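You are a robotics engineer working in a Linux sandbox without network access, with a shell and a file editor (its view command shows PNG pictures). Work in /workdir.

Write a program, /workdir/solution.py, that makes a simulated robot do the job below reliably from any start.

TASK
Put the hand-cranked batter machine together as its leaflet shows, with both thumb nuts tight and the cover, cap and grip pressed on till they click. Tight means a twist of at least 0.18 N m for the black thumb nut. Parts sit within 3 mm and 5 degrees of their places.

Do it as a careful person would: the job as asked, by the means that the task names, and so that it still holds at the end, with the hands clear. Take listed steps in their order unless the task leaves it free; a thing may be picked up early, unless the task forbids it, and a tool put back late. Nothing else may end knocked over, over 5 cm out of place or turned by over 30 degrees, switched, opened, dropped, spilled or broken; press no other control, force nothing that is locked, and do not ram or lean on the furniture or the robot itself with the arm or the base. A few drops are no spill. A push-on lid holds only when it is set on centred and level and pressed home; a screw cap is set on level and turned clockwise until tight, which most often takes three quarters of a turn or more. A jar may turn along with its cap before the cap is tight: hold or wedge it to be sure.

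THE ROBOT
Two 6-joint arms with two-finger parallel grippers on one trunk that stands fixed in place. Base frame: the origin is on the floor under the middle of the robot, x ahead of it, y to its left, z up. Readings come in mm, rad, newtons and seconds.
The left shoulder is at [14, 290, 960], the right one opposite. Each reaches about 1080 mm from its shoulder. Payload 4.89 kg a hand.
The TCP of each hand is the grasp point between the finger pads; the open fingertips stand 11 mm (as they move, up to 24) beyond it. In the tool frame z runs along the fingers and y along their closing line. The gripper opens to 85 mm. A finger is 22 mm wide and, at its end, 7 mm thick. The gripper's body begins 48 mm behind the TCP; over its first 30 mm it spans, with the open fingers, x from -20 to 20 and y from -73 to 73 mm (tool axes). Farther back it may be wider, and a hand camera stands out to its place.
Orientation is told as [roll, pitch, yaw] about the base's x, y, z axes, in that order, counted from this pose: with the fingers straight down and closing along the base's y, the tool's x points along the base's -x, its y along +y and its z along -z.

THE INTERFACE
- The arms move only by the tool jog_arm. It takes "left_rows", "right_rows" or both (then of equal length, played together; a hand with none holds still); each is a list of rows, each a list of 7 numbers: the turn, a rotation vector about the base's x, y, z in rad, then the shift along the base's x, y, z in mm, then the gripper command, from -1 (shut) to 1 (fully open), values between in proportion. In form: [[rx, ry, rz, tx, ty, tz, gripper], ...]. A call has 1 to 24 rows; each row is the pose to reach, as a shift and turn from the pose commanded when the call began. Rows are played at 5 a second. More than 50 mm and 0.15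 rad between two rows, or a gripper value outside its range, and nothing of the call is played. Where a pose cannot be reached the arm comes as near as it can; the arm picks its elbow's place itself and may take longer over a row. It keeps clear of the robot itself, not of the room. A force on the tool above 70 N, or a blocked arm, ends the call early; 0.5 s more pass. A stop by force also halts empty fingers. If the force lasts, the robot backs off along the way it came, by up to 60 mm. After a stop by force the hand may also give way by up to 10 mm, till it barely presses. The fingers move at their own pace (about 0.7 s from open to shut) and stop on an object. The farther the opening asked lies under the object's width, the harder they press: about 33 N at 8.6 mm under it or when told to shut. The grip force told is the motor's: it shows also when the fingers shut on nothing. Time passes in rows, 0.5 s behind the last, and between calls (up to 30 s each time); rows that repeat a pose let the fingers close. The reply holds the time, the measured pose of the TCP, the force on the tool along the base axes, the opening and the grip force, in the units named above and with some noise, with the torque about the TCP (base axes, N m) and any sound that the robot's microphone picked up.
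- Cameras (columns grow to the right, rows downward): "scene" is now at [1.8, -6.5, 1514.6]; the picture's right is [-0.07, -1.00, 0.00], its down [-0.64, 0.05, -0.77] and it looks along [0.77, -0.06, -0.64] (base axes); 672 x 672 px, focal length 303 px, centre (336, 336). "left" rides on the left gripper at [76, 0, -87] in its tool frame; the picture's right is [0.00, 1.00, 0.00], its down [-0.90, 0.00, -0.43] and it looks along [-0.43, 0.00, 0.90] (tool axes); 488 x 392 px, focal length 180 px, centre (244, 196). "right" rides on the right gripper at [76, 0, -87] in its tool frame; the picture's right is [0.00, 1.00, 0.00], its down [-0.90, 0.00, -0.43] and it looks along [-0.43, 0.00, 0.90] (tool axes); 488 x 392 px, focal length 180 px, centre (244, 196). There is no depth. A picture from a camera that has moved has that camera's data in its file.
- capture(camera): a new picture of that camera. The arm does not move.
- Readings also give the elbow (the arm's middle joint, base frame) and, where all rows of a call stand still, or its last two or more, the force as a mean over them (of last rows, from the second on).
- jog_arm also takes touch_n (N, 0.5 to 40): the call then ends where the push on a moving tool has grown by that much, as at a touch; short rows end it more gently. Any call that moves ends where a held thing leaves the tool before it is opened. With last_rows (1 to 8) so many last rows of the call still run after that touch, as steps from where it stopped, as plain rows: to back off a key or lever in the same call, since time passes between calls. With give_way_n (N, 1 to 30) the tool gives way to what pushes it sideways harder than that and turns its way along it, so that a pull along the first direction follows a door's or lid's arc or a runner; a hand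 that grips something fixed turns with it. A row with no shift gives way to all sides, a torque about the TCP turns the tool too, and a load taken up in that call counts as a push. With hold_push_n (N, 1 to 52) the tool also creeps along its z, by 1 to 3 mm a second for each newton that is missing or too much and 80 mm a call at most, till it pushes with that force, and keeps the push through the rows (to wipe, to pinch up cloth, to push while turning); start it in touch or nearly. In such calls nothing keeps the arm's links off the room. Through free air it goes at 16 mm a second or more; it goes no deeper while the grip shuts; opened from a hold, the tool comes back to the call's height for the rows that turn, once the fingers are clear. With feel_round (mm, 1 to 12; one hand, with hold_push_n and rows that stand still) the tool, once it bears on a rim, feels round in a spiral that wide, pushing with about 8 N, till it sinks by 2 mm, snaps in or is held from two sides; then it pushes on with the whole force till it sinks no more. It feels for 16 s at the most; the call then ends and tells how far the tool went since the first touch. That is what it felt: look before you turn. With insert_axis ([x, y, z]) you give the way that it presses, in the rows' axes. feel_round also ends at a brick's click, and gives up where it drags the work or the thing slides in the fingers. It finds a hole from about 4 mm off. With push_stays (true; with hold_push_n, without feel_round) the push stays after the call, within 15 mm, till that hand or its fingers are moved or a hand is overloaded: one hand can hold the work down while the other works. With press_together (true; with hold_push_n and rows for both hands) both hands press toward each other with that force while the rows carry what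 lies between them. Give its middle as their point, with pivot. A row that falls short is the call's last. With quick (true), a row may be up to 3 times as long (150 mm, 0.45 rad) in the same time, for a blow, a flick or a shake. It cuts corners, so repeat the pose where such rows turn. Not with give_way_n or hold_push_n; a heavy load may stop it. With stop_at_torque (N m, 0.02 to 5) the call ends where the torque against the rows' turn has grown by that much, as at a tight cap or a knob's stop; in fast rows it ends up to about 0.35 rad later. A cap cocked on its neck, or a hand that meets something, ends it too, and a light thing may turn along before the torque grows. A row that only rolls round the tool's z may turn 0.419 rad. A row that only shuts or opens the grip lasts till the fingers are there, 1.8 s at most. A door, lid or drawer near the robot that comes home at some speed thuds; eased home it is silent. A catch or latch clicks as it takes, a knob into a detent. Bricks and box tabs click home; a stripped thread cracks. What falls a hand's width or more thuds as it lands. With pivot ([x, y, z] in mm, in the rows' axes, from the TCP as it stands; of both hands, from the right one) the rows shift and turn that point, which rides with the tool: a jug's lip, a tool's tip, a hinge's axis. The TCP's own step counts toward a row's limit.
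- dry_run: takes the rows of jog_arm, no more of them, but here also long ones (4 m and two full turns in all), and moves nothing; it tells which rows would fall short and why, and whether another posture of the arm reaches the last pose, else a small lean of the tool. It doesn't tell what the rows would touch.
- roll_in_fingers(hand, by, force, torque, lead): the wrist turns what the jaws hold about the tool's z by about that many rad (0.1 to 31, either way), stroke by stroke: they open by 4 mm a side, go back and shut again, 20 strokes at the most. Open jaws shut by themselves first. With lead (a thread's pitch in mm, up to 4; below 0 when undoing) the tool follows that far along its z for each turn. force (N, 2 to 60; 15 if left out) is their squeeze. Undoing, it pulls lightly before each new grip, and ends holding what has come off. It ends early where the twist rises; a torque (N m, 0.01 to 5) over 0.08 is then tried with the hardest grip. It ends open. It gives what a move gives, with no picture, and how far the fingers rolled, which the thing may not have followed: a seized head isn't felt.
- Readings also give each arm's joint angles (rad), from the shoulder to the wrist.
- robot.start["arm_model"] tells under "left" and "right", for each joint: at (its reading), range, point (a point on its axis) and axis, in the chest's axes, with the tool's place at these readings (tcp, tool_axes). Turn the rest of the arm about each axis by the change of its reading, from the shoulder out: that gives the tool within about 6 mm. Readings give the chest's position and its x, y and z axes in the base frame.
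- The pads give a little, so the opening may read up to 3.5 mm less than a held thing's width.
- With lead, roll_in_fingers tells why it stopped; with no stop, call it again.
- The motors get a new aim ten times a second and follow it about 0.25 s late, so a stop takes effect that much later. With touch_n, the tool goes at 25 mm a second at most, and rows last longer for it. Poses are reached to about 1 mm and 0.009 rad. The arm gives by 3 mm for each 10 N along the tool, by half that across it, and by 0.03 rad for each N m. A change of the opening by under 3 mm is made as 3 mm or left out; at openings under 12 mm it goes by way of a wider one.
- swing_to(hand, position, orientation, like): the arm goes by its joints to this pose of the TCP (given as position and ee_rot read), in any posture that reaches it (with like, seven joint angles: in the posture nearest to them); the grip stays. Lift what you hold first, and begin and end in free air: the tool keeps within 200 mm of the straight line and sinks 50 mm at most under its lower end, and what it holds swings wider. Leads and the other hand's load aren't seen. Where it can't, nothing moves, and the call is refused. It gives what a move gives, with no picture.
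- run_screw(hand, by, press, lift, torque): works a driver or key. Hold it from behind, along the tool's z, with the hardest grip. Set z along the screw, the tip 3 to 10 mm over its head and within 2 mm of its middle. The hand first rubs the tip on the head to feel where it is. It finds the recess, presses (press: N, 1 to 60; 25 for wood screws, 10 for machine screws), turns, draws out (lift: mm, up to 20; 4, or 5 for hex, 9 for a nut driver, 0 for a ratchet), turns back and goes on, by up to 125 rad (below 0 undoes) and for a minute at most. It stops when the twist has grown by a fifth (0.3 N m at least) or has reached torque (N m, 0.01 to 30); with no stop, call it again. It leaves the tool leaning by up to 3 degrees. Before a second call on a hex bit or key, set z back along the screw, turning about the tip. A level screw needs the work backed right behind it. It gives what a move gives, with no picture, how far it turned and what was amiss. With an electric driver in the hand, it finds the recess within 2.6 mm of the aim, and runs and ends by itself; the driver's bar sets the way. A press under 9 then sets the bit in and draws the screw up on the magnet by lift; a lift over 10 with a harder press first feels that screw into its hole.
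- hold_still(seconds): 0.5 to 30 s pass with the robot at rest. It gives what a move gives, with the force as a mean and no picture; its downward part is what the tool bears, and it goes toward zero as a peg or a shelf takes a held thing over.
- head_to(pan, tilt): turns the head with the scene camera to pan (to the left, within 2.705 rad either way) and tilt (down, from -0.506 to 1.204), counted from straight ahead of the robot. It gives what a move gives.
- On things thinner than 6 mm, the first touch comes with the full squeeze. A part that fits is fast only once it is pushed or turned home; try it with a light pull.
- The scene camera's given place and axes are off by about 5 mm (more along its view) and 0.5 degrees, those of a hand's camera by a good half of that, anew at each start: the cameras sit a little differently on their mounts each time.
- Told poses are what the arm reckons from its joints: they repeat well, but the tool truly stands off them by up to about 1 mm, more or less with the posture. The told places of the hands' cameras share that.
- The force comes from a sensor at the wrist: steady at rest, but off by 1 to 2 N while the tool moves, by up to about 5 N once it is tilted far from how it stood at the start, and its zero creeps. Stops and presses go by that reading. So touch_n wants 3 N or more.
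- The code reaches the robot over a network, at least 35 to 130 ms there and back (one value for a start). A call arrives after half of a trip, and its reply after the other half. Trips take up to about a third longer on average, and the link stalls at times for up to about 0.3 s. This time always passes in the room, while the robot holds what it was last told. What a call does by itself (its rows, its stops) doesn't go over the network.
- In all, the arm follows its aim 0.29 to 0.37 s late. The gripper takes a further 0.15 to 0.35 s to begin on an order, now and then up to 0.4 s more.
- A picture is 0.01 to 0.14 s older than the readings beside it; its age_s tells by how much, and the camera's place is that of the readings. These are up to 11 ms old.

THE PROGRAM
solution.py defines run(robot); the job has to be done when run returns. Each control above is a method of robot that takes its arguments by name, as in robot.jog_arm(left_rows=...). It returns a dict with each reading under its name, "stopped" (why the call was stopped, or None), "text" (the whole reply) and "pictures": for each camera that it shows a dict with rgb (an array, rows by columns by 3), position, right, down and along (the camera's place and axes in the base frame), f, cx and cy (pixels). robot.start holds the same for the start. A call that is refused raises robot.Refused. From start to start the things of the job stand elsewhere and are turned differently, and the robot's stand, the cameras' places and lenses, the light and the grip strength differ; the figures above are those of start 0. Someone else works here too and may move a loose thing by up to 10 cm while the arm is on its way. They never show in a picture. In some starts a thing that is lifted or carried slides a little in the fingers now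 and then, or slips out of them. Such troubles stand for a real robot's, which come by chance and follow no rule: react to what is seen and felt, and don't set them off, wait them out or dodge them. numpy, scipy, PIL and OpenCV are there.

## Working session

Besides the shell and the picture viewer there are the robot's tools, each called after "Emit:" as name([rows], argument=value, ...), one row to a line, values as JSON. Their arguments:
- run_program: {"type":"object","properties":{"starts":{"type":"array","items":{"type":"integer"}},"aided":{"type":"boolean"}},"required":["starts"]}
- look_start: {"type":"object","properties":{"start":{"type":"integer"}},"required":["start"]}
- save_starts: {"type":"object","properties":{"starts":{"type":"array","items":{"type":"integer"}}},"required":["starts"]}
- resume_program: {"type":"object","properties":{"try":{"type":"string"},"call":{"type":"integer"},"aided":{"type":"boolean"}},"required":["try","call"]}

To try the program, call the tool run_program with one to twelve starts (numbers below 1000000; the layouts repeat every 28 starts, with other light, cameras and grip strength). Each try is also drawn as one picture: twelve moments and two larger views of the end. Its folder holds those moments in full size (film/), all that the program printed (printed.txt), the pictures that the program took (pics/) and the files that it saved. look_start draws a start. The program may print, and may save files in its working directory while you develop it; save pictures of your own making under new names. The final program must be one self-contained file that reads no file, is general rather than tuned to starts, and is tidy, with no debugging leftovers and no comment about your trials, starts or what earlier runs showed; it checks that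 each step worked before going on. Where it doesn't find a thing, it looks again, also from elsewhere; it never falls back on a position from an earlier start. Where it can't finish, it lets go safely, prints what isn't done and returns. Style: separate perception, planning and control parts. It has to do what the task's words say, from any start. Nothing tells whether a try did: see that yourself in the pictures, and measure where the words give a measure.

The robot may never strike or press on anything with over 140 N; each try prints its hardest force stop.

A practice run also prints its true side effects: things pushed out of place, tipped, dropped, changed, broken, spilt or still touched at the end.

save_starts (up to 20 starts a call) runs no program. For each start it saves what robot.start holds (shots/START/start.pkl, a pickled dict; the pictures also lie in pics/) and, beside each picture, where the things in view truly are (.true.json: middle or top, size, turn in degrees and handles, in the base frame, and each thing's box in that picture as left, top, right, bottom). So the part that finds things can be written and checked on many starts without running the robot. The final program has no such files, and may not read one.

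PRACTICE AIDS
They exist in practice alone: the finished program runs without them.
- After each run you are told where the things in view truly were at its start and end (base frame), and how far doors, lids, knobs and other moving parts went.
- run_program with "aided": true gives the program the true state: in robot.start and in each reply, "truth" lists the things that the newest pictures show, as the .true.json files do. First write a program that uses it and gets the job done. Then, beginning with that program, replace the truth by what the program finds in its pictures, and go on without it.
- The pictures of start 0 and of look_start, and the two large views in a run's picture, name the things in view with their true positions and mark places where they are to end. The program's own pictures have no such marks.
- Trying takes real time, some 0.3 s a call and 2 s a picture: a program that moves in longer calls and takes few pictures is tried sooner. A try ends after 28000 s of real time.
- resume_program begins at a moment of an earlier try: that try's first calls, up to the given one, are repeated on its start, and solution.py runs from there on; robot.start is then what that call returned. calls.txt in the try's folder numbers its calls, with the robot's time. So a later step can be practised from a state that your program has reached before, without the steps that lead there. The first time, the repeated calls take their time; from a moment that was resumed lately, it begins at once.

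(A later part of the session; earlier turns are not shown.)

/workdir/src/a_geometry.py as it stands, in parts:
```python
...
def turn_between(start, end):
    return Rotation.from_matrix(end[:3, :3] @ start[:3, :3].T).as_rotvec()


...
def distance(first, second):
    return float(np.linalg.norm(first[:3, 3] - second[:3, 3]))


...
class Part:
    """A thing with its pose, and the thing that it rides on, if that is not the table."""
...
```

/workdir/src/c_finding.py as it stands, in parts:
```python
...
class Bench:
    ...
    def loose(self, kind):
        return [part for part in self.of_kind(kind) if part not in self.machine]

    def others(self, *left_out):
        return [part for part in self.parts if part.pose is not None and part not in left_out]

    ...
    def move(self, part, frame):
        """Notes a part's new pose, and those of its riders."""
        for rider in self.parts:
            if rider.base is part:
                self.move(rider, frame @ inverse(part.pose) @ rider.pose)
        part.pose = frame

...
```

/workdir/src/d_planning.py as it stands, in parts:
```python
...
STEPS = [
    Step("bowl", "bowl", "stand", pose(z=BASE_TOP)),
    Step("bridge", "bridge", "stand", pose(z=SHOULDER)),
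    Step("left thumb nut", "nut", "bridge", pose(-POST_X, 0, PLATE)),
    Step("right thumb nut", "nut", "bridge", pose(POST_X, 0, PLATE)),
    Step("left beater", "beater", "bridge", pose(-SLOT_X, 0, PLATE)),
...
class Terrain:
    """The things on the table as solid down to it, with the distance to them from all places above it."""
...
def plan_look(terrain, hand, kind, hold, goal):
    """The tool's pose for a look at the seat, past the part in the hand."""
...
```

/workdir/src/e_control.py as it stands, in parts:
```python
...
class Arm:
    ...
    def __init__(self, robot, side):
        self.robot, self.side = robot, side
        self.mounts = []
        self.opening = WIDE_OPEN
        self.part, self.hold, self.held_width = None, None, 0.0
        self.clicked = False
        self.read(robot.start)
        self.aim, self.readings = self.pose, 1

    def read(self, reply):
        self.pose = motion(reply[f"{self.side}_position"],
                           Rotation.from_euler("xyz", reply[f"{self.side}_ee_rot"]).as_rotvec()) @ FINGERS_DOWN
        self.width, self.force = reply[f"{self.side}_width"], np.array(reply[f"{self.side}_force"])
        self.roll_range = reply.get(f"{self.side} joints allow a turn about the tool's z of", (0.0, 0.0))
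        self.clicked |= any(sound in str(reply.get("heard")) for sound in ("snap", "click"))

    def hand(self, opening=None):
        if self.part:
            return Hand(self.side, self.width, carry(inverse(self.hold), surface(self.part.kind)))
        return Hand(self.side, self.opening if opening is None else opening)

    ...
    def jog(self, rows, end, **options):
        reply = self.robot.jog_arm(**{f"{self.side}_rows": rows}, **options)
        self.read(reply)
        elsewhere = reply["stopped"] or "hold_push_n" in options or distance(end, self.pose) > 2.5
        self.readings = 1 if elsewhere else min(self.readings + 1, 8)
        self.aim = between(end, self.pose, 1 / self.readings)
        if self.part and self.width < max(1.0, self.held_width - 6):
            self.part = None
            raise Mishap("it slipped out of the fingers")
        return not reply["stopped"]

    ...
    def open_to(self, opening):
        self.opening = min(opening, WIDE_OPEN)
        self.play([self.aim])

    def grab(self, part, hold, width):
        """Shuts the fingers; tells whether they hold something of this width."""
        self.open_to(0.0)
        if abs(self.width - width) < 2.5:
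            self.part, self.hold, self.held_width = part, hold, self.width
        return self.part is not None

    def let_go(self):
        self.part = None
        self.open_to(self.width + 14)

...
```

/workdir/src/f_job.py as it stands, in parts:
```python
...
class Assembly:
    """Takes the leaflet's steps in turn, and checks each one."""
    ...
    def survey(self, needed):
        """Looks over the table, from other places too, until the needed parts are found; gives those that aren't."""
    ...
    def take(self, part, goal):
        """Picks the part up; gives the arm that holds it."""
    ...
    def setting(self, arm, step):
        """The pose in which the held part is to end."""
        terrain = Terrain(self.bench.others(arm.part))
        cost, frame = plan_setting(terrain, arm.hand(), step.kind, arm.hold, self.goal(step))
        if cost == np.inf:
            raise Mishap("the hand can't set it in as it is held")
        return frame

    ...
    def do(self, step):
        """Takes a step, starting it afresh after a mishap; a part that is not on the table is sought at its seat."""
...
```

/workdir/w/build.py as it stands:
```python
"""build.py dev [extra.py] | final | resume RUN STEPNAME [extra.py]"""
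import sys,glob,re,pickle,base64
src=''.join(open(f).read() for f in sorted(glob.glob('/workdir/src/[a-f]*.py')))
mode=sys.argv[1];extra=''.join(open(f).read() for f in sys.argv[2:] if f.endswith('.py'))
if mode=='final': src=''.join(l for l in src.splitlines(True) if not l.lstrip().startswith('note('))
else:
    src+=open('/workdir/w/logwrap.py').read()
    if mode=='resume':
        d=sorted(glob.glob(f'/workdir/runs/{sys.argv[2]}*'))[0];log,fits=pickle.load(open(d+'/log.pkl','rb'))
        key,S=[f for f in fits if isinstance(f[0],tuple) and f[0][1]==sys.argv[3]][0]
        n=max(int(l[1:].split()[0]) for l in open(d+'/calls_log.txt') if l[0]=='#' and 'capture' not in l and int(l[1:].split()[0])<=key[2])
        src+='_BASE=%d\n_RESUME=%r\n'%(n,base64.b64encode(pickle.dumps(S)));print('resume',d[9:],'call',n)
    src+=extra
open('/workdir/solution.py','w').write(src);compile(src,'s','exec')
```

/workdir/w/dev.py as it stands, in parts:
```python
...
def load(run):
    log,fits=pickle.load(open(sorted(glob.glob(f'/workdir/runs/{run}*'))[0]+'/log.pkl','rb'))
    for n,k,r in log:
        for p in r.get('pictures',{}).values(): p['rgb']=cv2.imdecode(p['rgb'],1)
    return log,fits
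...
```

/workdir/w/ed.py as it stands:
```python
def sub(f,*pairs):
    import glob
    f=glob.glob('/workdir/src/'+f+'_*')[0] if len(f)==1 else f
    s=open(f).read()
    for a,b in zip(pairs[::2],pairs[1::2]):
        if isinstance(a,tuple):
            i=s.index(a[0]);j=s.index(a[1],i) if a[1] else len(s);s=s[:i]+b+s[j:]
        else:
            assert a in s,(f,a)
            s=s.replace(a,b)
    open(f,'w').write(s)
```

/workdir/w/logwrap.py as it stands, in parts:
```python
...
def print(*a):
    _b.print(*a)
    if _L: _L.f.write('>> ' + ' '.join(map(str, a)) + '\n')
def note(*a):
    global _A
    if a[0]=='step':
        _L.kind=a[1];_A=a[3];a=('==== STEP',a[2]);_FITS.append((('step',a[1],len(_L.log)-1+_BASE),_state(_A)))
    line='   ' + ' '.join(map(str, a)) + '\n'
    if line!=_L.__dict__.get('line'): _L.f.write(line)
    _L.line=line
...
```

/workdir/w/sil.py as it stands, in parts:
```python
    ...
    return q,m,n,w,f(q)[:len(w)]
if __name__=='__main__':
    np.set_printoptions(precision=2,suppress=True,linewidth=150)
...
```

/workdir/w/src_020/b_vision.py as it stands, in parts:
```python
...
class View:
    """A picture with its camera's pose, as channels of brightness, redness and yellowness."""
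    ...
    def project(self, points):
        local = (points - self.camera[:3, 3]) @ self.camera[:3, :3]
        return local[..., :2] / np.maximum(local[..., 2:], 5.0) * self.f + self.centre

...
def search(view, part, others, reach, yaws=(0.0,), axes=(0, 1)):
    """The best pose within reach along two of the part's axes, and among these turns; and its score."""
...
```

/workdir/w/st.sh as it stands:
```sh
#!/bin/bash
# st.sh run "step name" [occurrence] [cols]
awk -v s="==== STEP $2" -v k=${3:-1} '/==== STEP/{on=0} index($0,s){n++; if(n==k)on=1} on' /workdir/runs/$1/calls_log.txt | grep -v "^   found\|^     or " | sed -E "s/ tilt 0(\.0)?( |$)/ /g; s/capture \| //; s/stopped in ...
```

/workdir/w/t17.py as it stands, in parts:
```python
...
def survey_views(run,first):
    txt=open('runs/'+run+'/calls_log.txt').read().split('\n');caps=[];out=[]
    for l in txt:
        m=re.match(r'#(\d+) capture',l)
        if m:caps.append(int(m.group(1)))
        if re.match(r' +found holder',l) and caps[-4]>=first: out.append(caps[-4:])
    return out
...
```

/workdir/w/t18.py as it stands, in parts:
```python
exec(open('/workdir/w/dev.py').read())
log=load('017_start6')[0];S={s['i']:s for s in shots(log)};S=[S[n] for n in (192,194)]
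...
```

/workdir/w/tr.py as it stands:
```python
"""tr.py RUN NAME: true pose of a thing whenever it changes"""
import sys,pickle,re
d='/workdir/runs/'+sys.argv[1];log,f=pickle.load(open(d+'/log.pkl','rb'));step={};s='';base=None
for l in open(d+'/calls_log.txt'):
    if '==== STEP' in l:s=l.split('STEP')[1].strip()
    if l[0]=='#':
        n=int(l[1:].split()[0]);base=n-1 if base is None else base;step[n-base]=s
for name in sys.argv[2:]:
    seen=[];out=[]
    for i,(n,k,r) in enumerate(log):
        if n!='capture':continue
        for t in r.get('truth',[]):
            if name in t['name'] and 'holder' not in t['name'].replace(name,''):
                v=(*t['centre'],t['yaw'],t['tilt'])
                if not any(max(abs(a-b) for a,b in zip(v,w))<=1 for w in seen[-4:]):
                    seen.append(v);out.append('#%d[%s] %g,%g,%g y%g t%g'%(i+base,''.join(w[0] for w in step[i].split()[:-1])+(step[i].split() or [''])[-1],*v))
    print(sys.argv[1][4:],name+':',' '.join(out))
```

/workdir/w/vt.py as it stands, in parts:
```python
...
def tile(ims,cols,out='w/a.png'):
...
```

Emit:
run_program(starts=[20,21,22,23,24,25,26,27,28,29,30,31], aided=true)

```text
start 20: the program ran to its end; ended at 880 s after 340 calls; force stops 0; side effects: none; picture: runs/022_start20/film.png
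truly, at the start (base frame, mm): batter machine stand middle [772.0, -39.0, 813.0], turned -101.0 degrees; enamel batter bowl middle [706.0, 267.0, 786.0], turned -85.0 degrees; gear bridge middle [912.0, 278.0, 762.0], turned -83.0 degrees; paddle beater middle [892.0, -321.0, 809.0], turned -77.0 degrees; small gear middle [613.0, -175.0, 746.0], turned -86.0 degrees; paddle beater middle [911.0, -400.0, 809.0], turned -77.0 degrees; small gear middle [730.0, -219.0, 746.0], turned -90.0 degrees; large gear middle [682.0, -287.0, 764.0], turned -98.0 degrees; crank arm middle [621.0, 89.0, 755.0], turned -80.0 degrees; black thumb nut middle [636.0, 15.0, 748.0], turned -99.0 degrees; black thumb nut middle [625.0, -78.0, 748.0], turned -80.0 degrees; gear cover middle [769.0, -345.0, 754.0], turned -89.0 degrees; red hub cap middle [919.0, -80.0, 747.0], turned -91.0 degrees; wooden crank grip middle [627.0, -128.0, 758.0], turned -89.0 degrees; drying rest middle [912.0, 278.0, 746.0], turned -83.0 degrees; beater holder middle [901.0, -360.0, 792.0], turned -77.0 degrees
truly, at the end (base frame, mm): batter machine stand middle [772.0, -39.0, 813.0], turned -101.0 degrees; enamel batter bowl middle [771.0, -39.0, 802.0], turned -139.0 degrees; gear bridge middle [773.0, -39.0, 874.0], turned -101.0 degrees; paddle beater middle [780.0, 1.0, 839.0], turned -101.0 degrees; small gear middle [765.0, -78.0, 883.0], turned -101.0 degrees; paddle beater middle [765.0, -78.0, 839.0], turned -101.0 degrees; small gear middle [780.0, 2.0, 883.0], turned 79.0 degrees; large gear middle [759.0, -184.0, 756.0], turned -11.0 degrees; crank arm middle [621.0, 89.0, 755.0], turned -80.0 degrees; black thumb nut middle [792.0, 63.0, 882.0], turned -62.0 degrees; black thumb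 nut middle [752.0, -141.0, 882.0], turned -126.0 degrees; gear cover middle [769.0, -345.0, 754.0], turned -89.0 degrees; wooden crank grip middle [627.0, -128.0, 758.0], turned -89.0 degrees
large gear: it slipped out of the fingers
large gear: no hand can get at it
large gear: no hand can get at it
large gear: no hand can get at it
large gear: no hand can get at it
large gear: no hand can get at it
Stopped: the large gear failed 6 times
Not done: large gear, cover, crank, cap, grip

start 21: the program ran to its end; ended at 773 s after 362 calls; force stops 0; side effects: none; picture: runs/022_start21/film.png
truly, at the start (base frame, mm): batter machine stand middle [758.0, -26.0, 813.0], turned -86.0 degrees; enamel batter bowl middle [694.0, 258.0, 786.0], turned -85.0 degrees; gear bridge middle [866.0, 255.0, 762.0], turned -91.0 degrees; paddle beater middle [895.0, -250.0, 809.0], turned -74.0 degrees; small gear middle [668.0, -199.0, 746.0], turned -67.0 degrees; paddle beater middle [917.0, -328.0, 809.0], turned -74.0 degrees; small gear middle [731.0, -218.0, 746.0], turned -73.0 degrees; large gear middle [679.0, -290.0, 764.0], turned -91.0 degrees; crank arm middle [625.0, 116.0, 755.0], turned -74.0 degrees; black thumb nut middle [625.0, -8.0, 748.0], turned -87.0 degrees; black thumb nut middle [624.0, -64.0, 748.0], turned -89.0 degrees; gear cover middle [791.0, -335.0, 754.0], turned -92.0 degrees; red hub cap middle [778.0, -235.0, 747.0], turned -81.0 degrees; wooden crank grip middle [618.0, -108.0, 758.0], turned -82.0 degrees; drying rest middle [866.0, 255.0, 746.0], turned -91.0 degrees
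truly, at the end (base frame, mm): batter machine stand middle [758.0, -26.0, 813.0], turned -86.0 degrees; enamel batter bowl middle [758.0, -25.0, 802.0], turned -108.0 degrees; gear bridge middle [758.0, -26.0, 874.0], turned -86.0 degrees; paddle beater middle [755.0, 15.0, 839.0], turned -86.0 degrees; small gear middle [755.0, 15.0, 883.0], turned 94.0 degrees; paddle beater middle [761.0, -67.0, 839.0], turned -86.0 degrees; small gear middle [761.0, -67.0, 883.0], turned -86.0 degrees; large gear middle [758.0, -27.0, 899.0], turned -86.0 degrees; crank arm middle [759.0, -53.0, 918.0], turned -86.0 degrees; black thumb nut middle [750.0, 78.0, 882.0], turned -81.0 degrees; black thumb nut middle [766.0, -129.0, 882.0], turned -149.0 degrees; gear cover middle [758.0, -26.0, 888.0], turned -86.0 degrees; red hub cap middle [758.0, -27.0, 922.0], turned -103.0 degrees; wooden crank grip middle [761.0, -82.0, 930.0], turned -79.0 degrees
bowl: it isn't where it was
The batter machine is together.

start 22: the program ran to its end; ended at 751 s after 357 calls; force stops 0; side effects: none; picture: runs/022_start22/film.png
truly, at the start (base frame, mm): batter machine stand middle [784.0, -32.0, 813.0], turned -106.0 degrees; enamel batter bowl middle [678.0, 212.0, 786.0], turned -86.0 degrees; gear bridge middle [854.0, 269.0, 762.0], turned -88.0 degrees; paddle beater middle [902.0, -357.0, 809.0], turned -104.0 degrees; small gear middle [649.0, -240.0, 746.0], turned -111.0 degrees; paddle beater middle [883.0, -436.0, 809.0], turned -104.0 degrees; small gear middle [749.0, -230.0, 746.0], turned -101.0 degrees; large gear middle [672.0, -319.0, 764.0], turned -82.0 degrees; crank arm middle [650.0, 72.0, 755.0], turned -83.0 degrees; black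 thumb nut middle [653.0, -3.0, 748.0], turned -94.0 degrees; black thumb nut middle [621.0, -77.0, 748.0], turned -96.0 degrees; gear cover middle [769.0, -339.0, 754.0], turned -88.0 degrees; red hub cap middle [835.0, -227.0, 747.0], turned -114.0 degrees; wooden crank grip middle [653.0, -152.0, 758.0], turned -116.0 degrees; drying rest middle [854.0, 269.0, 746.0], turned -88.0 degrees
truly, at the end (base frame, mm): batter machine stand middle [784.0, -32.0, 813.0], turned -105.0 degrees; enamel batter bowl middle [784.0, -32.0, 802.0], turned -70.0 degrees; gear bridge middle [785.0, -32.0, 874.0], turned -105.0 degrees; paddle beater middle [795.0, 7.0, 839.0], turned -106.0 degrees; small gear middle [773.0, -71.0, 883.0], turned -105.0 degrees; paddle beater middle [774.0, -71.0, 839.0], turned -105.0 degrees; small gear middle [795.0, 7.0, 883.0], turned 75.0 degrees; large gear middle [784.0, -33.0, 899.0], turned -105.0 degrees; crank arm middle [777.0, -58.0, 918.0], turned -105.0 degrees; black thumb nut middle [812.0, 68.0, 882.0], turned -65.0 degrees; black thumb nut middle [757.0, -132.0, 882.0], turned -122.0 degrees; gear cover middle [785.0, -32.0, 888.0], turned -105.0 degrees; red hub cap middle [784.0, -33.0, 922.0], turned -175.0 degrees; wooden crank grip middle [769.0, -86.0, 930.0], turned -117.0 degrees; beater holder middle [893.0, -396.0, 792.0], turned -104.0 degrees
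large gear: it isn't where it was
The batter machine is together.

start 23: the program ran to its end; ended at 798 s after 366 calls; force stops 0; side effects: none; picture: runs/022_start23/film.png
truly, at the start (base frame, mm): batter machine stand middle [818.0, -52.0, 813.0], turned -97.0 degrees; enamel batter bowl middle [692.0, 268.0, 786.0], turned -79.0 degrees; gear bridge middle [888.0, 231.0, 762.0], turned -87.0 degrees; paddle beater middle [930.0, -347.0, 809.0], turned -70.0 degrees; small gear middle [628.0, -216.0, 746.0], turned -109.0 degrees; paddle beater middle [957.0, -423.0, 809.0], turned -70.0 degrees; small gear middle [761.0, -214.0, 746.0], turned -86.0 degrees; large gear middle [659.0, -308.0, 764.0], turned -96.0 degrees; crank arm middle [620.0, 88.0, 755.0], turned -75.0 degrees; black thumb nut middle [633.0, 0.0, 748.0], turned -113.0 degrees; black thumb nut middle [667.0, -73.0, 748.0], turned -111.0 degrees; gear cover middle [764.0, -335.0, 754.0], turned -108.0 degrees; red hub cap middle [678.0, -236.0, 747.0], turned -68.0 degrees; wooden crank grip middle [617.0, -54.0, 758.0], turned -78.0 degrees
truly, at the end (base frame, mm): batter machine stand middle [818.0, -52.0, 813.0], turned -97.0 degrees; enamel batter bowl middle [819.0, -52.0, 802.0], turned -55.0 degrees; gear bridge middle [819.0, -52.0, 874.0], turned -96.0 degrees; paddle beater middle [824.0, -12.0, 839.0], turned -96.0 degrees; small gear middle [815.0, -93.0, 883.0], turned -96.0 degrees; paddle beater middle [815.0, -92.0, 839.0], turned -96.0 degrees; small gear middle [824.0, -12.0, 883.0], turned 84.0 degrees; large gear middle [819.0, -53.0, 899.0], turned -96.0 degrees; crank arm middle [816.0, -79.0, 918.0], turned -97.0 degrees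; black thumb nut middle [830.0, 51.0, 882.0], turned 174.0 degrees; black thumb nut middle [806.0, -155.0, 882.0], turned -86.0 degrees; gear cover middle [819.0, -52.0, 888.0], turned -96.0 degrees; red hub cap middle [819.0, -53.0, 922.0], turned -104.0 degrees; wooden crank grip middle [813.0, -108.0, 930.0], turned -99.0 degrees
bowl: it isn't where it was
The batter machine is together.

start 24: the program ran to its end; ended at 243 s after 89 calls; force stops 0; side effects: none; picture: runs/022_start24/film.png
truly, at the start (base frame, mm): batter machine stand middle [774.0, -55.0, 813.0], turned -90.0 degrees; enamel batter bowl middle [735.0, 278.0, 786.0], turned -66.0 degrees; gear bridge middle [921.0, 231.0, 762.0], turned -101.0 degrees; paddle beater middle [893.0, -333.0, 809.0], turned -92.0 degrees; small gear middle [647.0, -200.0, 746.0], turned -110.0 degrees; paddle beater middle [890.0, -414.0, 809.0], turned -92.0 degrees; small gear middle [855.0, -237.0, 746.0], turned -60.0 degrees; large gear middle [654.0, -307.0, 764.0], turned -89.0 degrees; crank arm middle [669.0, 72.0, 755.0], turned -87.0 degrees; black thumb nut middle [610.0, 47.0, 748.0], turned -101.0 degrees; black thumb nut middle [638.0, -48.0, 748.0], turned -79.0 degrees; gear cover middle [761.0, -349.0, 754.0], turned -97.0 degrees; red hub cap middle [938.0, -181.0, 747.0], turned -128.0 degrees; wooden crank grip middle [618.0, -117.0, 758.0], turned -82.0 degrees; beater holder middle [892.0, -373.0, 792.0], turned -92.0 degrees
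truly, at the end (base frame, mm): batter machine stand middle [774.0, -55.0, 813.0], turned -90.0 degrees; enamel batter bowl middle [774.0, -56.0, 802.0], turned -125.0 degrees; gear bridge middle [671.0, 336.0, 750.0], turned -36.0 degrees; paddle beater middle [893.0, -333.0, 809.0], turned -92.0 degrees; small gear middle [647.0, -200.0, 746.0], turned -110.0 degrees; paddle beater middle [890.0, -414.0, 809.0], turned -92.0 degrees; small gear middle [855.0, -237.0, 746.0], turned -60.0 degrees; large gear middle [654.0, -307.0, 764.0], turned -89.0 degrees; crank arm middle [669.0, 72.0, 755.0], turned -87.0 degrees; black thumb nut middle [610.0, 47.0, 748.0], turned -101.0 degrees; black thumb nut middle [638.0, -48.0, 748.0], turned -79.0 degrees; gear cover middle [761.0, -349.0, 754.0], turned -97.0 degrees; red hub cap middle [938.0, -181.0, 747.0], turned -128.0 degrees; wooden crank grip middle [618.0, -117.0, 758.0], turned -82.0 degrees; beater holder middle [892.0, -373.0, 792.0], turned -92.0 degrees
bridge: it slipped out of the fingers
bridge: the hand didn't get there
bridge: it isn't where it was
bridge: it isn't where it was
bridge: it isn't where it was
bridge: it isn't where it was
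Stopped: the bridge failed 6 times
Not done: bridge, left thumb nut, right thumb nut, left beater, right beater, left small gear, right small gear, large gear, cover, crank, cap, grip

start 25: the program ran to its end; ended at 726 s after 357 calls; force stops 0; side effects: none; picture: runs/022_start25/film.png
truly, at the start (base frame, mm): batter machine stand middle [750.0, -15.0, 813.0], turned -94.0 degrees; enamel batter bowl middle [720.0, 243.0, 786.0], turned -113.0 degrees; gear bridge middle [897.0, 223.0, 762.0], turned -92.0 degrees; paddle beater middle [959.0, -353.0, 809.0], turned -103.0 degrees; small gear middle [643.0, -222.0, 746.0], turned -68.0 degrees; paddle beater middle [941.0, -432.0, 809.0], turned -103.0 degrees; small gear middle [749.0, -220.0, 746.0], turned -103.0 degrees; large gear middle [662.0, -309.0, 764.0], turned -83.0 degrees; crank arm middle [606.0, 78.0, 755.0], turned -90.0 degrees; black thumb nut middle [627.0, -3.0, 748.0], turned -100.0 degrees; black thumb nut middle [645.0, -83.0, 748.0], turned -88.0 degrees; gear cover middle [756.0, -349.0, 754.0], turned -88.0 degrees; red hub cap middle [876.0, -215.0, 747.0], turned -56.0 degrees; wooden crank grip middle [631.0, -133.0, 758.0], turned -99.0 degrees; samovar urn middle [786.0, -695.0, 796.0], turned -90.0 degrees; vent ring middle [670.0, -770.0, 752.0], turned -90.0 degrees
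truly, at the end (base frame, mm): batter machine stand middle [750.0, -15.0, 813.0], turned -94.0 degrees; enamel batter bowl middle [750.0, -15.0, 802.0], turned -148.0 degrees; gear bridge middle [750.0, -15.0, 874.0], turned -95.0 degrees; paddle beater middle [753.0, 25.0, 839.0], turned -95.0 degrees; small gear middle [748.0, -57.0, 883.0], turned -95.0 degrees; paddle beater middle [747.0, -56.0, 839.0], turned -95.0 degrees; small gear middle [753.0, 25.0, 883.0], turned 84.0 degrees; large gear middle [750.0, -15.0, 899.0], turned -93.0 degrees; crank arm middle [748.0, -41.0, 918.0], turned -94.0 degrees; black thumb nut middle [758.0, 88.0, 882.0], turned -106.0 degrees; black thumb nut middle [742.0, -119.0, 882.0], turned -108.0 degrees; gear cover middle [750.0, -15.0, 888.0], turned -94.0 degrees; red hub cap middle [750.0, -15.0, 922.0], turned -83.0 degrees; wooden crank grip middle [746.0, -70.0, 930.0], turned -127.0 degrees
The batter machine is together.

start 26: the program ran to its end; ended at 730 s after 343 calls; force stops 0; side effects: none; picture: runs/022_start26/film.png
truly, at the start (base frame, mm): batter machine stand middle [785.0, -40.0, 813.0], turned -87.0 degrees; enamel batter bowl middle [714.0, 263.0, 786.0], turned -105.0 degrees; gear bridge middle [928.0, 237.0, 762.0], turned -95.0 degrees; paddle beater middle [886.0, -351.0, 809.0], turned -62.0 degrees; small gear middle [657.0, -257.0, 746.0], turned -123.0 degrees; paddle beater middle [924.0, -422.0, 809.0], turned -62.0 degrees; small gear middle [722.0, -203.0, 746.0], turned -82.0 degrees; large gear middle [647.0, -339.0, 764.0], turned -111.0 degrees; crank arm middle [644.0, 80.0, 755.0], turned -123.0 degrees; black thumb nut middle [641.0,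 2.0, 748.0], turned -76.0 degrees; black thumb nut middle [681.0, -47.0, 748.0], turned -96.0 degrees; gear cover middle [761.0, -354.0, 754.0], turned -114.0 degrees; red hub cap middle [794.0, -256.0, 747.0], turned -90.0 degrees; wooden crank grip middle [647.0, -129.0, 758.0], turned -103.0 degrees
truly, at the end (base frame, mm): batter machine stand middle [785.0, -40.0, 813.0], turned -87.0 degrees; enamel batter bowl middle [784.0, -41.0, 802.0], turned -159.0 degrees; gear bridge middle [785.0, -41.0, 874.0], turned -87.0 degrees; paddle beater middle [782.0, 0.0, 839.0], turned -87.0 degrees; small gear middle [787.0, -82.0, 883.0], turned -87.0 degrees; paddle beater middle [787.0, -81.0, 839.0], turned -87.0 degrees; small gear middle [782.0, 0.0, 883.0], turned 93.0 degrees; large gear middle [785.0, -41.0, 899.0], turned -86.0 degrees; crank arm middle [786.0, -67.0, 918.0], turned -86.0 degrees; black thumb nut middle [790.0, -144.0, 882.0], turned -102.0 degrees; black thumb nut middle [779.0, 64.0, 882.0], turned -92.0 degrees; gear cover middle [785.0, -41.0, 888.0], turned -87.0 degrees; red hub cap middle [785.0, -41.0, 922.0], turned -177.0 degrees; wooden crank grip middle [788.0, -96.0, 930.0], turned -115.0 degrees
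The batter machine is together.

start 27: the program ran to its end; ended at 761 s after 363 calls; force stops 0; side effects: none; picture: runs/022_start27/film.png
truly, at the start (base frame, mm): batter machine stand middle [822.0, -41.0, 813.0], turned -74.0 degrees; enamel batter bowl middle [731.0, 268.0, 786.0], turned -82.0 degrees; gear bridge middle [932.0, 240.0, 762.0], turned -84.0 degrees; paddle beater middle [980.0, -291.0, 809.0], turned -95.0 degrees; small gear middle [653.0, -264.0, 746.0], turned -99.0 degrees; paddle beater middle [972.0, -372.0, 809.0], turned -95.0 degrees; small gear middle [689.0, -198.0, 746.0], turned -117.0 degrees; large gear middle [685.0, -347.0, 764.0], turned -75.0 degrees; crank arm middle [690.0, 66.0, 755.0], turned -94.0 degrees; black thumb nut middle [620.0, 64.0, 748.0], turned -86.0 degrees; black thumb nut middle [650.0, -60.0, 748.0], turned -72.0 degrees; gear cover middle [798.0, -344.0, 754.0], turned -102.0 degrees; red hub cap middle [795.0, -239.0, 747.0], turned -74.0 degrees; wooden crank grip middle [636.0, -187.0, 758.0], turned -109.0 degrees
truly, at the end (base frame, mm): batter machine stand middle [822.0, -41.0, 813.0], turned -74.0 degrees; enamel batter bowl middle [821.0, -42.0, 802.0], turned -152.0 degrees; gear bridge middle [822.0, -42.0, 874.0], turned -74.0 degrees; paddle beater middle [811.0, -3.0, 839.0], turned -74.0 degrees; small gear middle [833.0, -82.0, 883.0], turned -74.0 degrees; paddle beater middle [833.0, -82.0, 839.0], turned -74.0 degrees; small gear middle [811.0, -3.0, 883.0], turned 106.0 degrees; large gear middle [822.0, -42.0, 899.0], turned -74.0 degrees; crank arm middle [829.0, -68.0, 918.0], turned -74.0 degrees; black thumb nut middle [793.0, 59.0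, 882.0], turned -32.0 degrees; black thumb nut middle [851.0, -141.0, 882.0], turned -44.0 degrees; gear cover middle [822.0, -42.0, 888.0], turned -74.0 degrees; red hub cap middle [822.0, -43.0, 922.0], turned -149.0 degrees; wooden crank grip middle [837.0, -96.0, 930.0], turned -124.0 degrees
right thumb nut: it isn't where it was
The batter machine is together.

start 28: the program ran to its end; ended at 775 s after 352 calls; force stops 0; side effects: none; picture: runs/022_start28/film.png
truly, at the start (base frame, mm): batter machine stand middle [790.0, -27.0, 813.0], turned -84.0 degrees; enamel batter bowl middle [708.0, 271.0, 786.0], turned -113.0 degrees; gear bridge middle [933.0, 213.0, 762.0], turned -92.0 degrees; paddle beater middle [917.0, -322.0, 809.0], turned -112.0 degrees; small gear middle [679.0, -235.0, 746.0], turned -64.0 degrees; paddle beater middle [887.0, -397.0, 809.0], turned -112.0 degrees; small gear middle [853.0, -212.0, 746.0], turned -83.0 degrees; large gear middle [645.0, -322.0, 764.0], turned -113.0 degrees; crank arm middle [658.0, 107.0, 755.0], turned -77.0 degrees; black thumb nut middle [649.0, 5.0, 748.0], turned -107.0 degrees; black thumb nut middle [670.0, -82.0, 748.0], turned -91.0 degrees; gear cover middle [758.0, -367.0, 754.0], turned -90.0 degrees; red hub cap middle [904.0, -98.0, 747.0], turned -92.0 degrees; wooden crank grip middle [658.0, -161.0, 758.0], turned -108.0 degrees; beater holder middle [902.0, -360.0, 792.0], turned -112.0 degrees
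truly, at the end (base frame, mm): batter machine stand middle [790.0, -27.0, 813.0], turned -84.0 degrees; enamel batter bowl middle [789.0, -28.0, 802.0], turned -168.0 degrees; gear bridge middle [789.0, -27.0, 874.0], turned -84.0 degrees; paddle beater middle [785.0, 13.0, 839.0], turned -84.0 degrees; small gear middle [793.0, -68.0, 883.0], turned -84.0 degrees; paddle beater middle [793.0, -68.0, 839.0], turned -84.0 degrees; small gear middle [784.0, 13.0, 883.0], turned 96.0 degrees; large gear middle [789.0, -28.0, 899.0], turned -85.0 degrees; crank arm middle [792.0, -54.0, 918.0], turned -85.0 degrees; black thumb nut middle [779.0, 77.0, 882.0], turned -84.0 degrees; black thumb nut middle [801.0, -130.0, 882.0], turned -129.0 degrees; gear cover middle [789.0, -27.0, 888.0], turned -84.0 degrees; red hub cap middle [789.0, -28.0, 922.0], turned -176.0 degrees; wooden crank grip middle [794.0, -83.0, 930.0], turned -103.0 degrees
The batter machine is together.

start 29: the program ran to its end; ended at 787 s after 370 calls; force stops 0; side effects: none; picture: runs/022_start29/film.png
truly, at the start (base frame, mm): batter machine stand middle [790.0, -32.0, 813.0], turned -110.0 degrees; enamel batter bowl middle [738.0, 290.0, 786.0], turned -77.0 degrees; gear bridge middle [908.0, 252.0, 762.0], turned -88.0 degrees; paddle beater middle [936.0, -300.0, 809.0], turned -112.0 degrees; small gear middle [624.0, -194.0, 746.0], turned -70.0 degrees; paddle beater middle [906.0, -375.0, 809.0], turned -112.0 degrees; small gear middle [688.0, -209.0, 746.0], turned -89.0 degrees; large gear middle [667.0, -301.0, 764.0], turned -107.0 degrees; crank arm middle [639.0, 118.0, 755.0], turned -88.0 degrees; black thumb nut middle [649.0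, 20.0, 748.0], turned -91.0 degrees; black thumb nut middle [650.0, -47.0, 748.0], turned -107.0 degrees; gear cover middle [798.0, -376.0, 754.0], turned -93.0 degrees; wooden crank grip middle [646.0, -124.0, 758.0], turned -82.0 degrees; beater holder middle [921.0, -338.0, 792.0], turned -112.0 degrees
truly, at the end (base frame, mm): batter machine stand middle [790.0, -32.0, 813.0], turned -110.0 degrees; enamel batter bowl middle [790.0, -33.0, 802.0], turned -143.0 degrees; gear bridge middle [791.0, -33.0, 874.0], turned -110.0 degrees; paddle beater middle [805.0, 5.0, 839.0], turned -110.0 degrees; small gear middle [778.0, -72.0, 883.0], turned -109.0 degrees; paddle beater middle [778.0, -71.0, 839.0], turned -109.0 degrees; small gear middle [805.0, 5.0, 883.0], turned 70.0 degrees; large gear middle [791.0, -33.0, 899.0], turned -110.0 degrees; crank arm middle [782.0, -58.0, 918.0], turned -110.0 degrees; black thumb nut middle [825.0, 66.0, 882.0], turned -66.0 degrees; black thumb nut middle [755.0, -130.0, 882.0], turned -157.0 degrees; gear cover middle [791.0, -33.0, 888.0], turned -109.0 degrees; red hub cap middle [791.0, -33.0, 922.0], turned -76.0 degrees; wooden crank grip middle [772.0, -85.0, 930.0], turned -87.0 degrees
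left small gear: it slipped out of the fingers
The batter machine is together.

start 30: the program ran to its end; ended at 732 s after 349 calls; force stops 0; side effects: none; picture: runs/022_start30/film.png
truly, at the start (base frame, mm): batter machine stand middle [800.0, -39.0, 813.0], turned -85.0 degrees; enamel batter bowl middle [728.0, 260.0, 786.0], turned -88.0 degrees; gear bridge middle [909.0, 251.0, 762.0], turned -103.0 degrees; paddle beater middle [901.0, -312.0, 809.0], turned -97.0 degrees; small gear middle [668.0, -221.0, 746.0], turned -90.0 degrees; paddle beater middle [892.0, -393.0, 809.0], turned -97.0 degrees; small gear middle [739.0, -236.0, 746.0], turned -96.0 degrees; large gear middle [638.0, -296.0, 764.0], turned -74.0 degrees; crank arm middle [635.0, 121.0, 755.0], turned -110.0 degrees; black thumb nut middle [619.0, 9.0, 748.0], turned -114.0 degrees; black thumb nut middle [676.0, -71.0, 748.0], turned -81.0 degrees; gear cover middle [729.0, -376.0, 754.0], turned -86.0 degrees; red hub cap middle [696.0, -147.0, 747.0], turned -100.0 degrees; wooden crank grip middle [642.0, -154.0, 758.0], turned -114.0 degrees; samovar urn middle [786.0, -695.0, 796.0], turned -90.0 degrees; beater holder middle [897.0, -353.0, 792.0], turned -97.0 degrees
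truly, at the end (base frame, mm): batter machine stand middle [800.0, -39.0, 813.0], turned -85.0 degrees; enamel batter bowl middle [799.0, -39.0, 802.0], turned -156.0 degrees; gear bridge middle [800.0, -39.0, 874.0], turned -84.0 degrees; paddle beater middle [796.0, 1.0, 839.0], turned -84.0 degrees; small gear middle [804.0, -80.0, 883.0], turned -85.0 degrees; paddle beater middle [804.0, -80.0, 839.0], turned -85.0 degrees; small gear middle [796.0, 1.0, 883.0], turned 96.0 degrees; large gear middle [800.0, -40.0, 899.0], turned -85.0 degrees; crank arm middle [802.0, -66.0, 918.0], turned -85.0 degrees; black thumb nut middle [809.0, -143.0, 882.0], turned -112.0 degrees; black thumb nut middle [790.0, 64.0, 882.0], turned -106.0 degrees; gear cover middle [800.0, -39.0, 888.0], turned -84.0 degrees; red hub cap middle [800.0, -41.0, 922.0], turned -94.0 degrees; wooden crank grip middle [805.0, -95.0, 930.0], turned -109.0 degrees
The batter machine is together.

start 31: the program ran to its end; ended at 739 s after 344 calls; force stops 0; side effects: none; picture: runs/022_start31/film.png
truly, at the start (base frame, mm): batter machine stand middle [756.0, -25.0, 813.0], turned -90.0 degrees; enamel batter bowl middle [687.0, 260.0, 786.0], turned -100.0 degrees; gear bridge middle [890.0, 253.0, 762.0], turned -72.0 degrees; paddle beater middle [998.0, -322.0, 809.0], turned -90.0 degrees; small gear middle [652.0, -190.0, 746.0], turned -75.0 degrees; paddle beater middle [998.0, -403.0, 809.0], turned -90.0 degrees; small gear middle [744.0, -205.0, 746.0], turned -75.0 degrees; large gear middle [680.0, -329.0, 764.0], turned -114.0 degrees; crank arm middle [642.0, 109.0, 755.0], turned -68.0 degrees; black thumb nut middle [653.0, 19.0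, 748.0], turned -101.0 degrees; black thumb nut middle [626.0, -71.0, 748.0], turned -86.0 degrees; gear cover middle [895.0, -255.0, 754.0], turned -81.0 degrees; wooden crank grip middle [633.0, -130.0, 758.0], turned -82.0 degrees
truly, at the end (base frame, mm): batter machine stand middle [756.0, -25.0, 813.0], turned -90.0 degrees; enamel batter bowl middle [755.0, -25.0, 802.0], turned -147.0 degrees; gear bridge middle [755.0, -26.0, 874.0], turned -91.0 degrees; paddle beater middle [756.0, 15.0, 839.0], turned -90.0 degrees; small gear middle [755.0, -67.0, 883.0], turned -91.0 degrees; paddle beater middle [755.0, -66.0, 839.0], turned -91.0 degrees; small gear middle [756.0, 15.0, 883.0], turned 89.0 degrees; large gear middle [755.0, -26.0, 899.0], turned -91.0 degrees; crank arm middle [754.0, -53.0, 918.0], turned -91.0 degrees; black thumb nut middle [756.0, 79.0, 882.0], turned -102.0 degrees; black thumb nut middle [755.0, -129.0, 882.0], turned -146.0 degrees; gear cover middle [755.0, -26.0, 888.0], turned -91.0 degrees; red hub cap middle [755.0, -27.0, 922.0], turned -150.0 degrees; wooden crank grip middle [754.0, -82.0, 930.0], turned -83.0 degrees
The batter machine is together.
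```

```bash
cd /workdir && python w/tr.py 022_start20 "large gear"; bash w/st.sh 022_start20 "large gear" 1 170 | tail -5; python w/tr.py 022_start24 bridge; bash w/st.sh 022_start24 bridge 1 170 | tail -4; grep -E "found bridge|plan bridge|sight bridge|didn't get" -B0 runs/022_start24/calls_log.txt | head -8;  bash w/st.sh 022_start24 bridge 2 250 | tail -3;  python w/tr.py 022_start29 "small gear"; cat > w/t19.py <<'E'
exec(open('/workdir/w/dev.py').read())
import re
def crop(run,name,k=0,half=70):
    txt=open('runs/'+run+'/calls_log.txt').read();txt=txt[txt.index('slipped out'):]
    ns=[int(x) for x in re.findall(r'#(\d+) capture',txt)][:4]
    log=load(run)[0];out=[]
    for n in ns:
        p=list(log[n][2]['pictures'].values())[0];T=[t for t in log[n][2]['truth'] if name in t['name']]
        if T:
            v=View(p);c=np.array(T[k]['centre']);u=v.project(c);h=half*180/((c-v.camera[:3,3])@v.camera[:3,2])
            out.append((np.linalg.norm(c-v.camera[:3,3]),Image.fromarray(p['rgb']).crop((u[0]-h,u[1]-h,u[0]+h,u[1]+h)).resize((300,300),Image.BICUBIC)))
    return [o[1] for o in sorted(out,key=lambda o:o[0])[:2]]
if __name__=='__main__':
    a=sys.argv[1:];tile(sum((crop(r,n,half=int(h)) for r,n,h in zip(a[::3],a[1::3],a[2::3])),[]),4)
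E
python w/t19.py 022_start20 "large gear" 70 022_start24 bridge 150
```

```text
start20 large gear: #3[] 682,-287,764 y-98 t0 #240[lgear] 759,-184,756 y-11 t126
#234 TRUE 682,-287 z740 yaw -98 
 gripped large gear 681.7 -286.5 740.0 yaw -97.6 q 0.70 nominal 681.3 -286.5 740.0 yaw -97.6 
#235 r3 touch_=12.0 p 681.6,-286.8,810.3 r -0.135 F -0.4,-0.3,-0.9 Tz-0.01 w9.9 
#236 r14 p 715.1,-214.6,918.1 r -0.148 F -0.7,-0.3,-0.2 Tz-0.01 w0.0 {'the held thing left the tool; the commanded pose is now the measured one'}
>> large gear: it slipped out of the fingers
start24 bridge: #3[] 921,231,762 y-101 t0 #41[bridge] 671,336,750 y-36 t0
#36 TRUE 921,231 z752 yaw -101 
 gripped bridge 920.1 231.4 752.0 yaw -101.0 tilt 0.4 q 0.48 nominal 919.8 230.4 752.0 yaw -101.0 tilt 0.4
#37 l3 touch_=12.0 p 921,229.9,784.9 r -1.761 F 2,0.3,3.3 Tz-0.02 w22.8 {'the held thing left the tool; the commanded pose is now the measured one'}
>> bridge: it slipped out of the fingers
   found bridge 0.51 919.1 228.5 752.0 yaw -101.0 tilt 0.0
--
   plan bridge ('left', 85.0) 919.1 228.5 762.5 yaw -101.0 tilt 0.0 room 34 cost 3.6 set yaw -90
--
   sight bridge 920.1 231.1 752.0 yaw -101.0 tilt 0.0 q 0.66 moved 2.7
--
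>> bridge: the hand didn't get there
--
#52 TRUE 671,336 z740 yaw -36 
 sight bridge 665.5 334.0 752.0 yaw -37.6 q 0.21 moved 5.3
>> bridge: it isn't where it was
start29 small gear: #3[] 624,-194,746 y-70 t0 #3[] 688,-209,746 y-89 t0 #196[lsgear] 686,-208,746 y-89 t0 #219[lsgear] 805,6,931 y70 t0 #223[lsgear] 805,5,883 y70 t0 #226[lsgear] 624,-194,746 y-70 t0 #239[rsgear] 779,-72,931 y-109 t1 #244[rsgear] 778,-72,883 y-109 t1
```

View /workdir/w/a.png

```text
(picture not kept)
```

```bash
cd /workdir && cat > w/slips.py <<'E'
import re,glob,sys
for f in sorted(glob.glob('/workdir/runs/'+sys.argv[1]+'/calls_log.txt')):
    L=open(f).read().split('\n')
    for i,l in enumerate(L):
        if 'slipped out' in l and l.startswith('>>'):
            k=max(j for j in range(i) if L[j].startswith('   gripped'))
            g=re.search(r' (\d+)s .* p (\S+) ',L[k-2]);e=re.search(r' (\d+)s .* p (\S+) .* F (\S+) .* w(\S+)',L[i-1])
            tr=lambda s:set(re.findall(r'TRUE (\S+ z\S+ yaw \S+ tilt \d+)',s))
            after=set().union(*[tr(x) for x in [x for x in L[i:] if 'capture' in x][:4]])
            if g and e: print(f.split('/')[3],l[3:].split(':')[0],'| grab',g.group(1),g.group(2),'| lost',*e.groups(),'|',tr(L[k-1]),'->',after-tr(L[k-1]))
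E
python w/slips.py '0[12]*' | sed 's/ tilt 0//g; s/yaw //g'
```

```text
018_start11 bridge | grab 74 924.9,113.7,763.7 | lost 78 902.4,86.2,881 -0.3,0.9,0.1 0.0 | {'926,110 z752 -82'} -> {'915,97 z752 -84'}
020_start11 bridge | grab 74 925.2,113.5,764.5 | lost 79 906.4,90.8,877.5 -0.3,0.8,0.3 0.0 | {'926,110 z752 -82'} -> {'915,96 z752 -83'}
020_start11 grip | grab 844 730.9,-198,780.7 | lost 855 775.9,-81.2,972.6 -1.3,0.6,-0.9 0.0 | {'743,-195 z736 -74 tilt 80'} -> {'626,-134 z733 -71 tilt 80'}
020_start15 left beater | grab 380 878.3,-262.6,876.6 | lost 382 878.8,-262.7,910.7 -0.3,0,-1.1 0.0 | {'883,-261 z752 -70', '910,-338 z752 -70'} -> {'883,-261 z752 -71'}
020_start16 right small gear | grab 640 626.5,-210.5,766.1 | lost 644 677.3,-150.9,853.3 -0.5,1,0.3 0.0 | {'755,32 z877 95', '628,-211 z740 -66'} -> {'647,-189 z740 -71'}
020_start8 large gear | grab 527 631.9,-299,796.9 | lost 532 710.7,-195.5,896.2 -0.5,-1.2,-0.2 0.0 | {'636,-297 z740 -70'} -> {'653,-219 z740 -81'}
020_start8 crank | grab 653 619.9,76.5,766.9 | lost 657 712.4,6.1,906.9 -1.1,-0.4,0.7 0.0 | {'620,76 z740 -89'} -> {'687,28 z740 -74'}
022_start20 large gear | grab 538 681.7,-286.8,794.8 | lost 543 715.1,-214.6,918.1 -0.7,-0.3,-0.2 0.0 | {'682,-287 z740 -98'} -> {'759,-184 z708 -11 tilt 126'}
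022_start24 bridge | grab 78 920.1,230.8,762.7 | lost 81 921,229.9,784.9 2,0.3,3.3 22.8 | {'921,231 z752 -101'} -> {'671,336 z740 -36'}
022_start29 left small gear | grab 466 688.2,-208.5,766.3 | lost 468 687.8,-208.8,781.1 0.1,0.7,0.2 0.0 | {'624,-194 z740 -70', '688,-209 z740 -89'} -> {'686,-208 z740 -89'}
```

```bash
cd /workdir && for f in runs/022_*/calls_log.txt; do awk '/STEP bridge/{exit} /gripped bowl/{on=1} on' $f | grep -oE " w[0-9]\.[0-9] "; done | sort | uniq -c | tr '\n' ' '; python - <<'E'
exec(open('w/ed.py').read())
sub('e','self.part, self.hold, self.held_width = None, None, 0.0','self.part, self.hold = None, None',
'''        if self.part and self.width < max(1.0, self.held_width - 6):
            self.part = None
''','''        if self.part and self.width < self.opening + 1.2:
            self.let_go()
''','''        """Shuts the fingers; tells whether they hold something of this width."""
        self.open_to(0.0)''','''        """Shuts the fingers as far as a firm grip needs; tells whether they hold something of this width."""
        self.open_to(max(0.0, width - 10))''','self.part, self.hold, self.held_width = part, hold, self.width','self.part, self.hold = part, hold')
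E
cat > w/x_drop.py <<'E'

def _drop_build(self):
    rng=np.random.default_rng(int(abs(self.arms['left'].robot.start['pictures']['scene']['position'][0])*1000))
    self.survey(list(self.bench.parts))
    for step in STEPS[:2]: self.do(step)
    used=[]
    for step in STEPS[2:]:
        goal=self.goal(step);self.done[step.name]=Part(step.kind,goal)
        part=min([p for p in self.bench.loose(step.kind) if p not in used],key=lambda p:distance(p.pose,goal))
        if step.kind=='beater': used.append(part)
        note("step", step.kind, step.name, _View(self))
        try:
            arm=self.take(part,goal)
            T=Terrain(self.bench.others(part))
            route=T.route(arm.hand(),arm.aim,plan_look(T,arm.hand(),step.kind,arm.hold,self.setting(arm,step)))
            rows=[];play=arm.play;arm.play=lambda poses,**o:rows.extend(poses);arm.move(*route,step=30.0);arm.play=play
            k=int(rng.integers(0,2 if step.kind=='beater' else 5));rows=rows[:k+3];arm.part=None
            g=[2*w/85-1 for w in (arm.opening,arm.width+3)];arm.opening=arm.width+3
            arm.jog([np.r_[turn_between(arm.aim,p),(p-arm.aim)[:3,3],g[i>=k]].tolist() for i,p in enumerate(rows)],rows[-1])
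            note('dropped',step.name)
        except Mishap as m: note('skip',m)
        self.survey([])
class _View:
    def __init__(s,A): s.bench,s.arms,s.done=A.bench,A.arms,{k:p for k,p in A.done.items() if p in A.bench.parts}
Assembly.build=_drop_build
E
python w/build.py dev w/x_drop.py
```

```text
      5  w2.6        5  w2.8       10  w2.9        5  w3.6        5  w3.9        5  w4.5        5  w4.8        5  w4.9       10  w5.2        5  w5.3  
```

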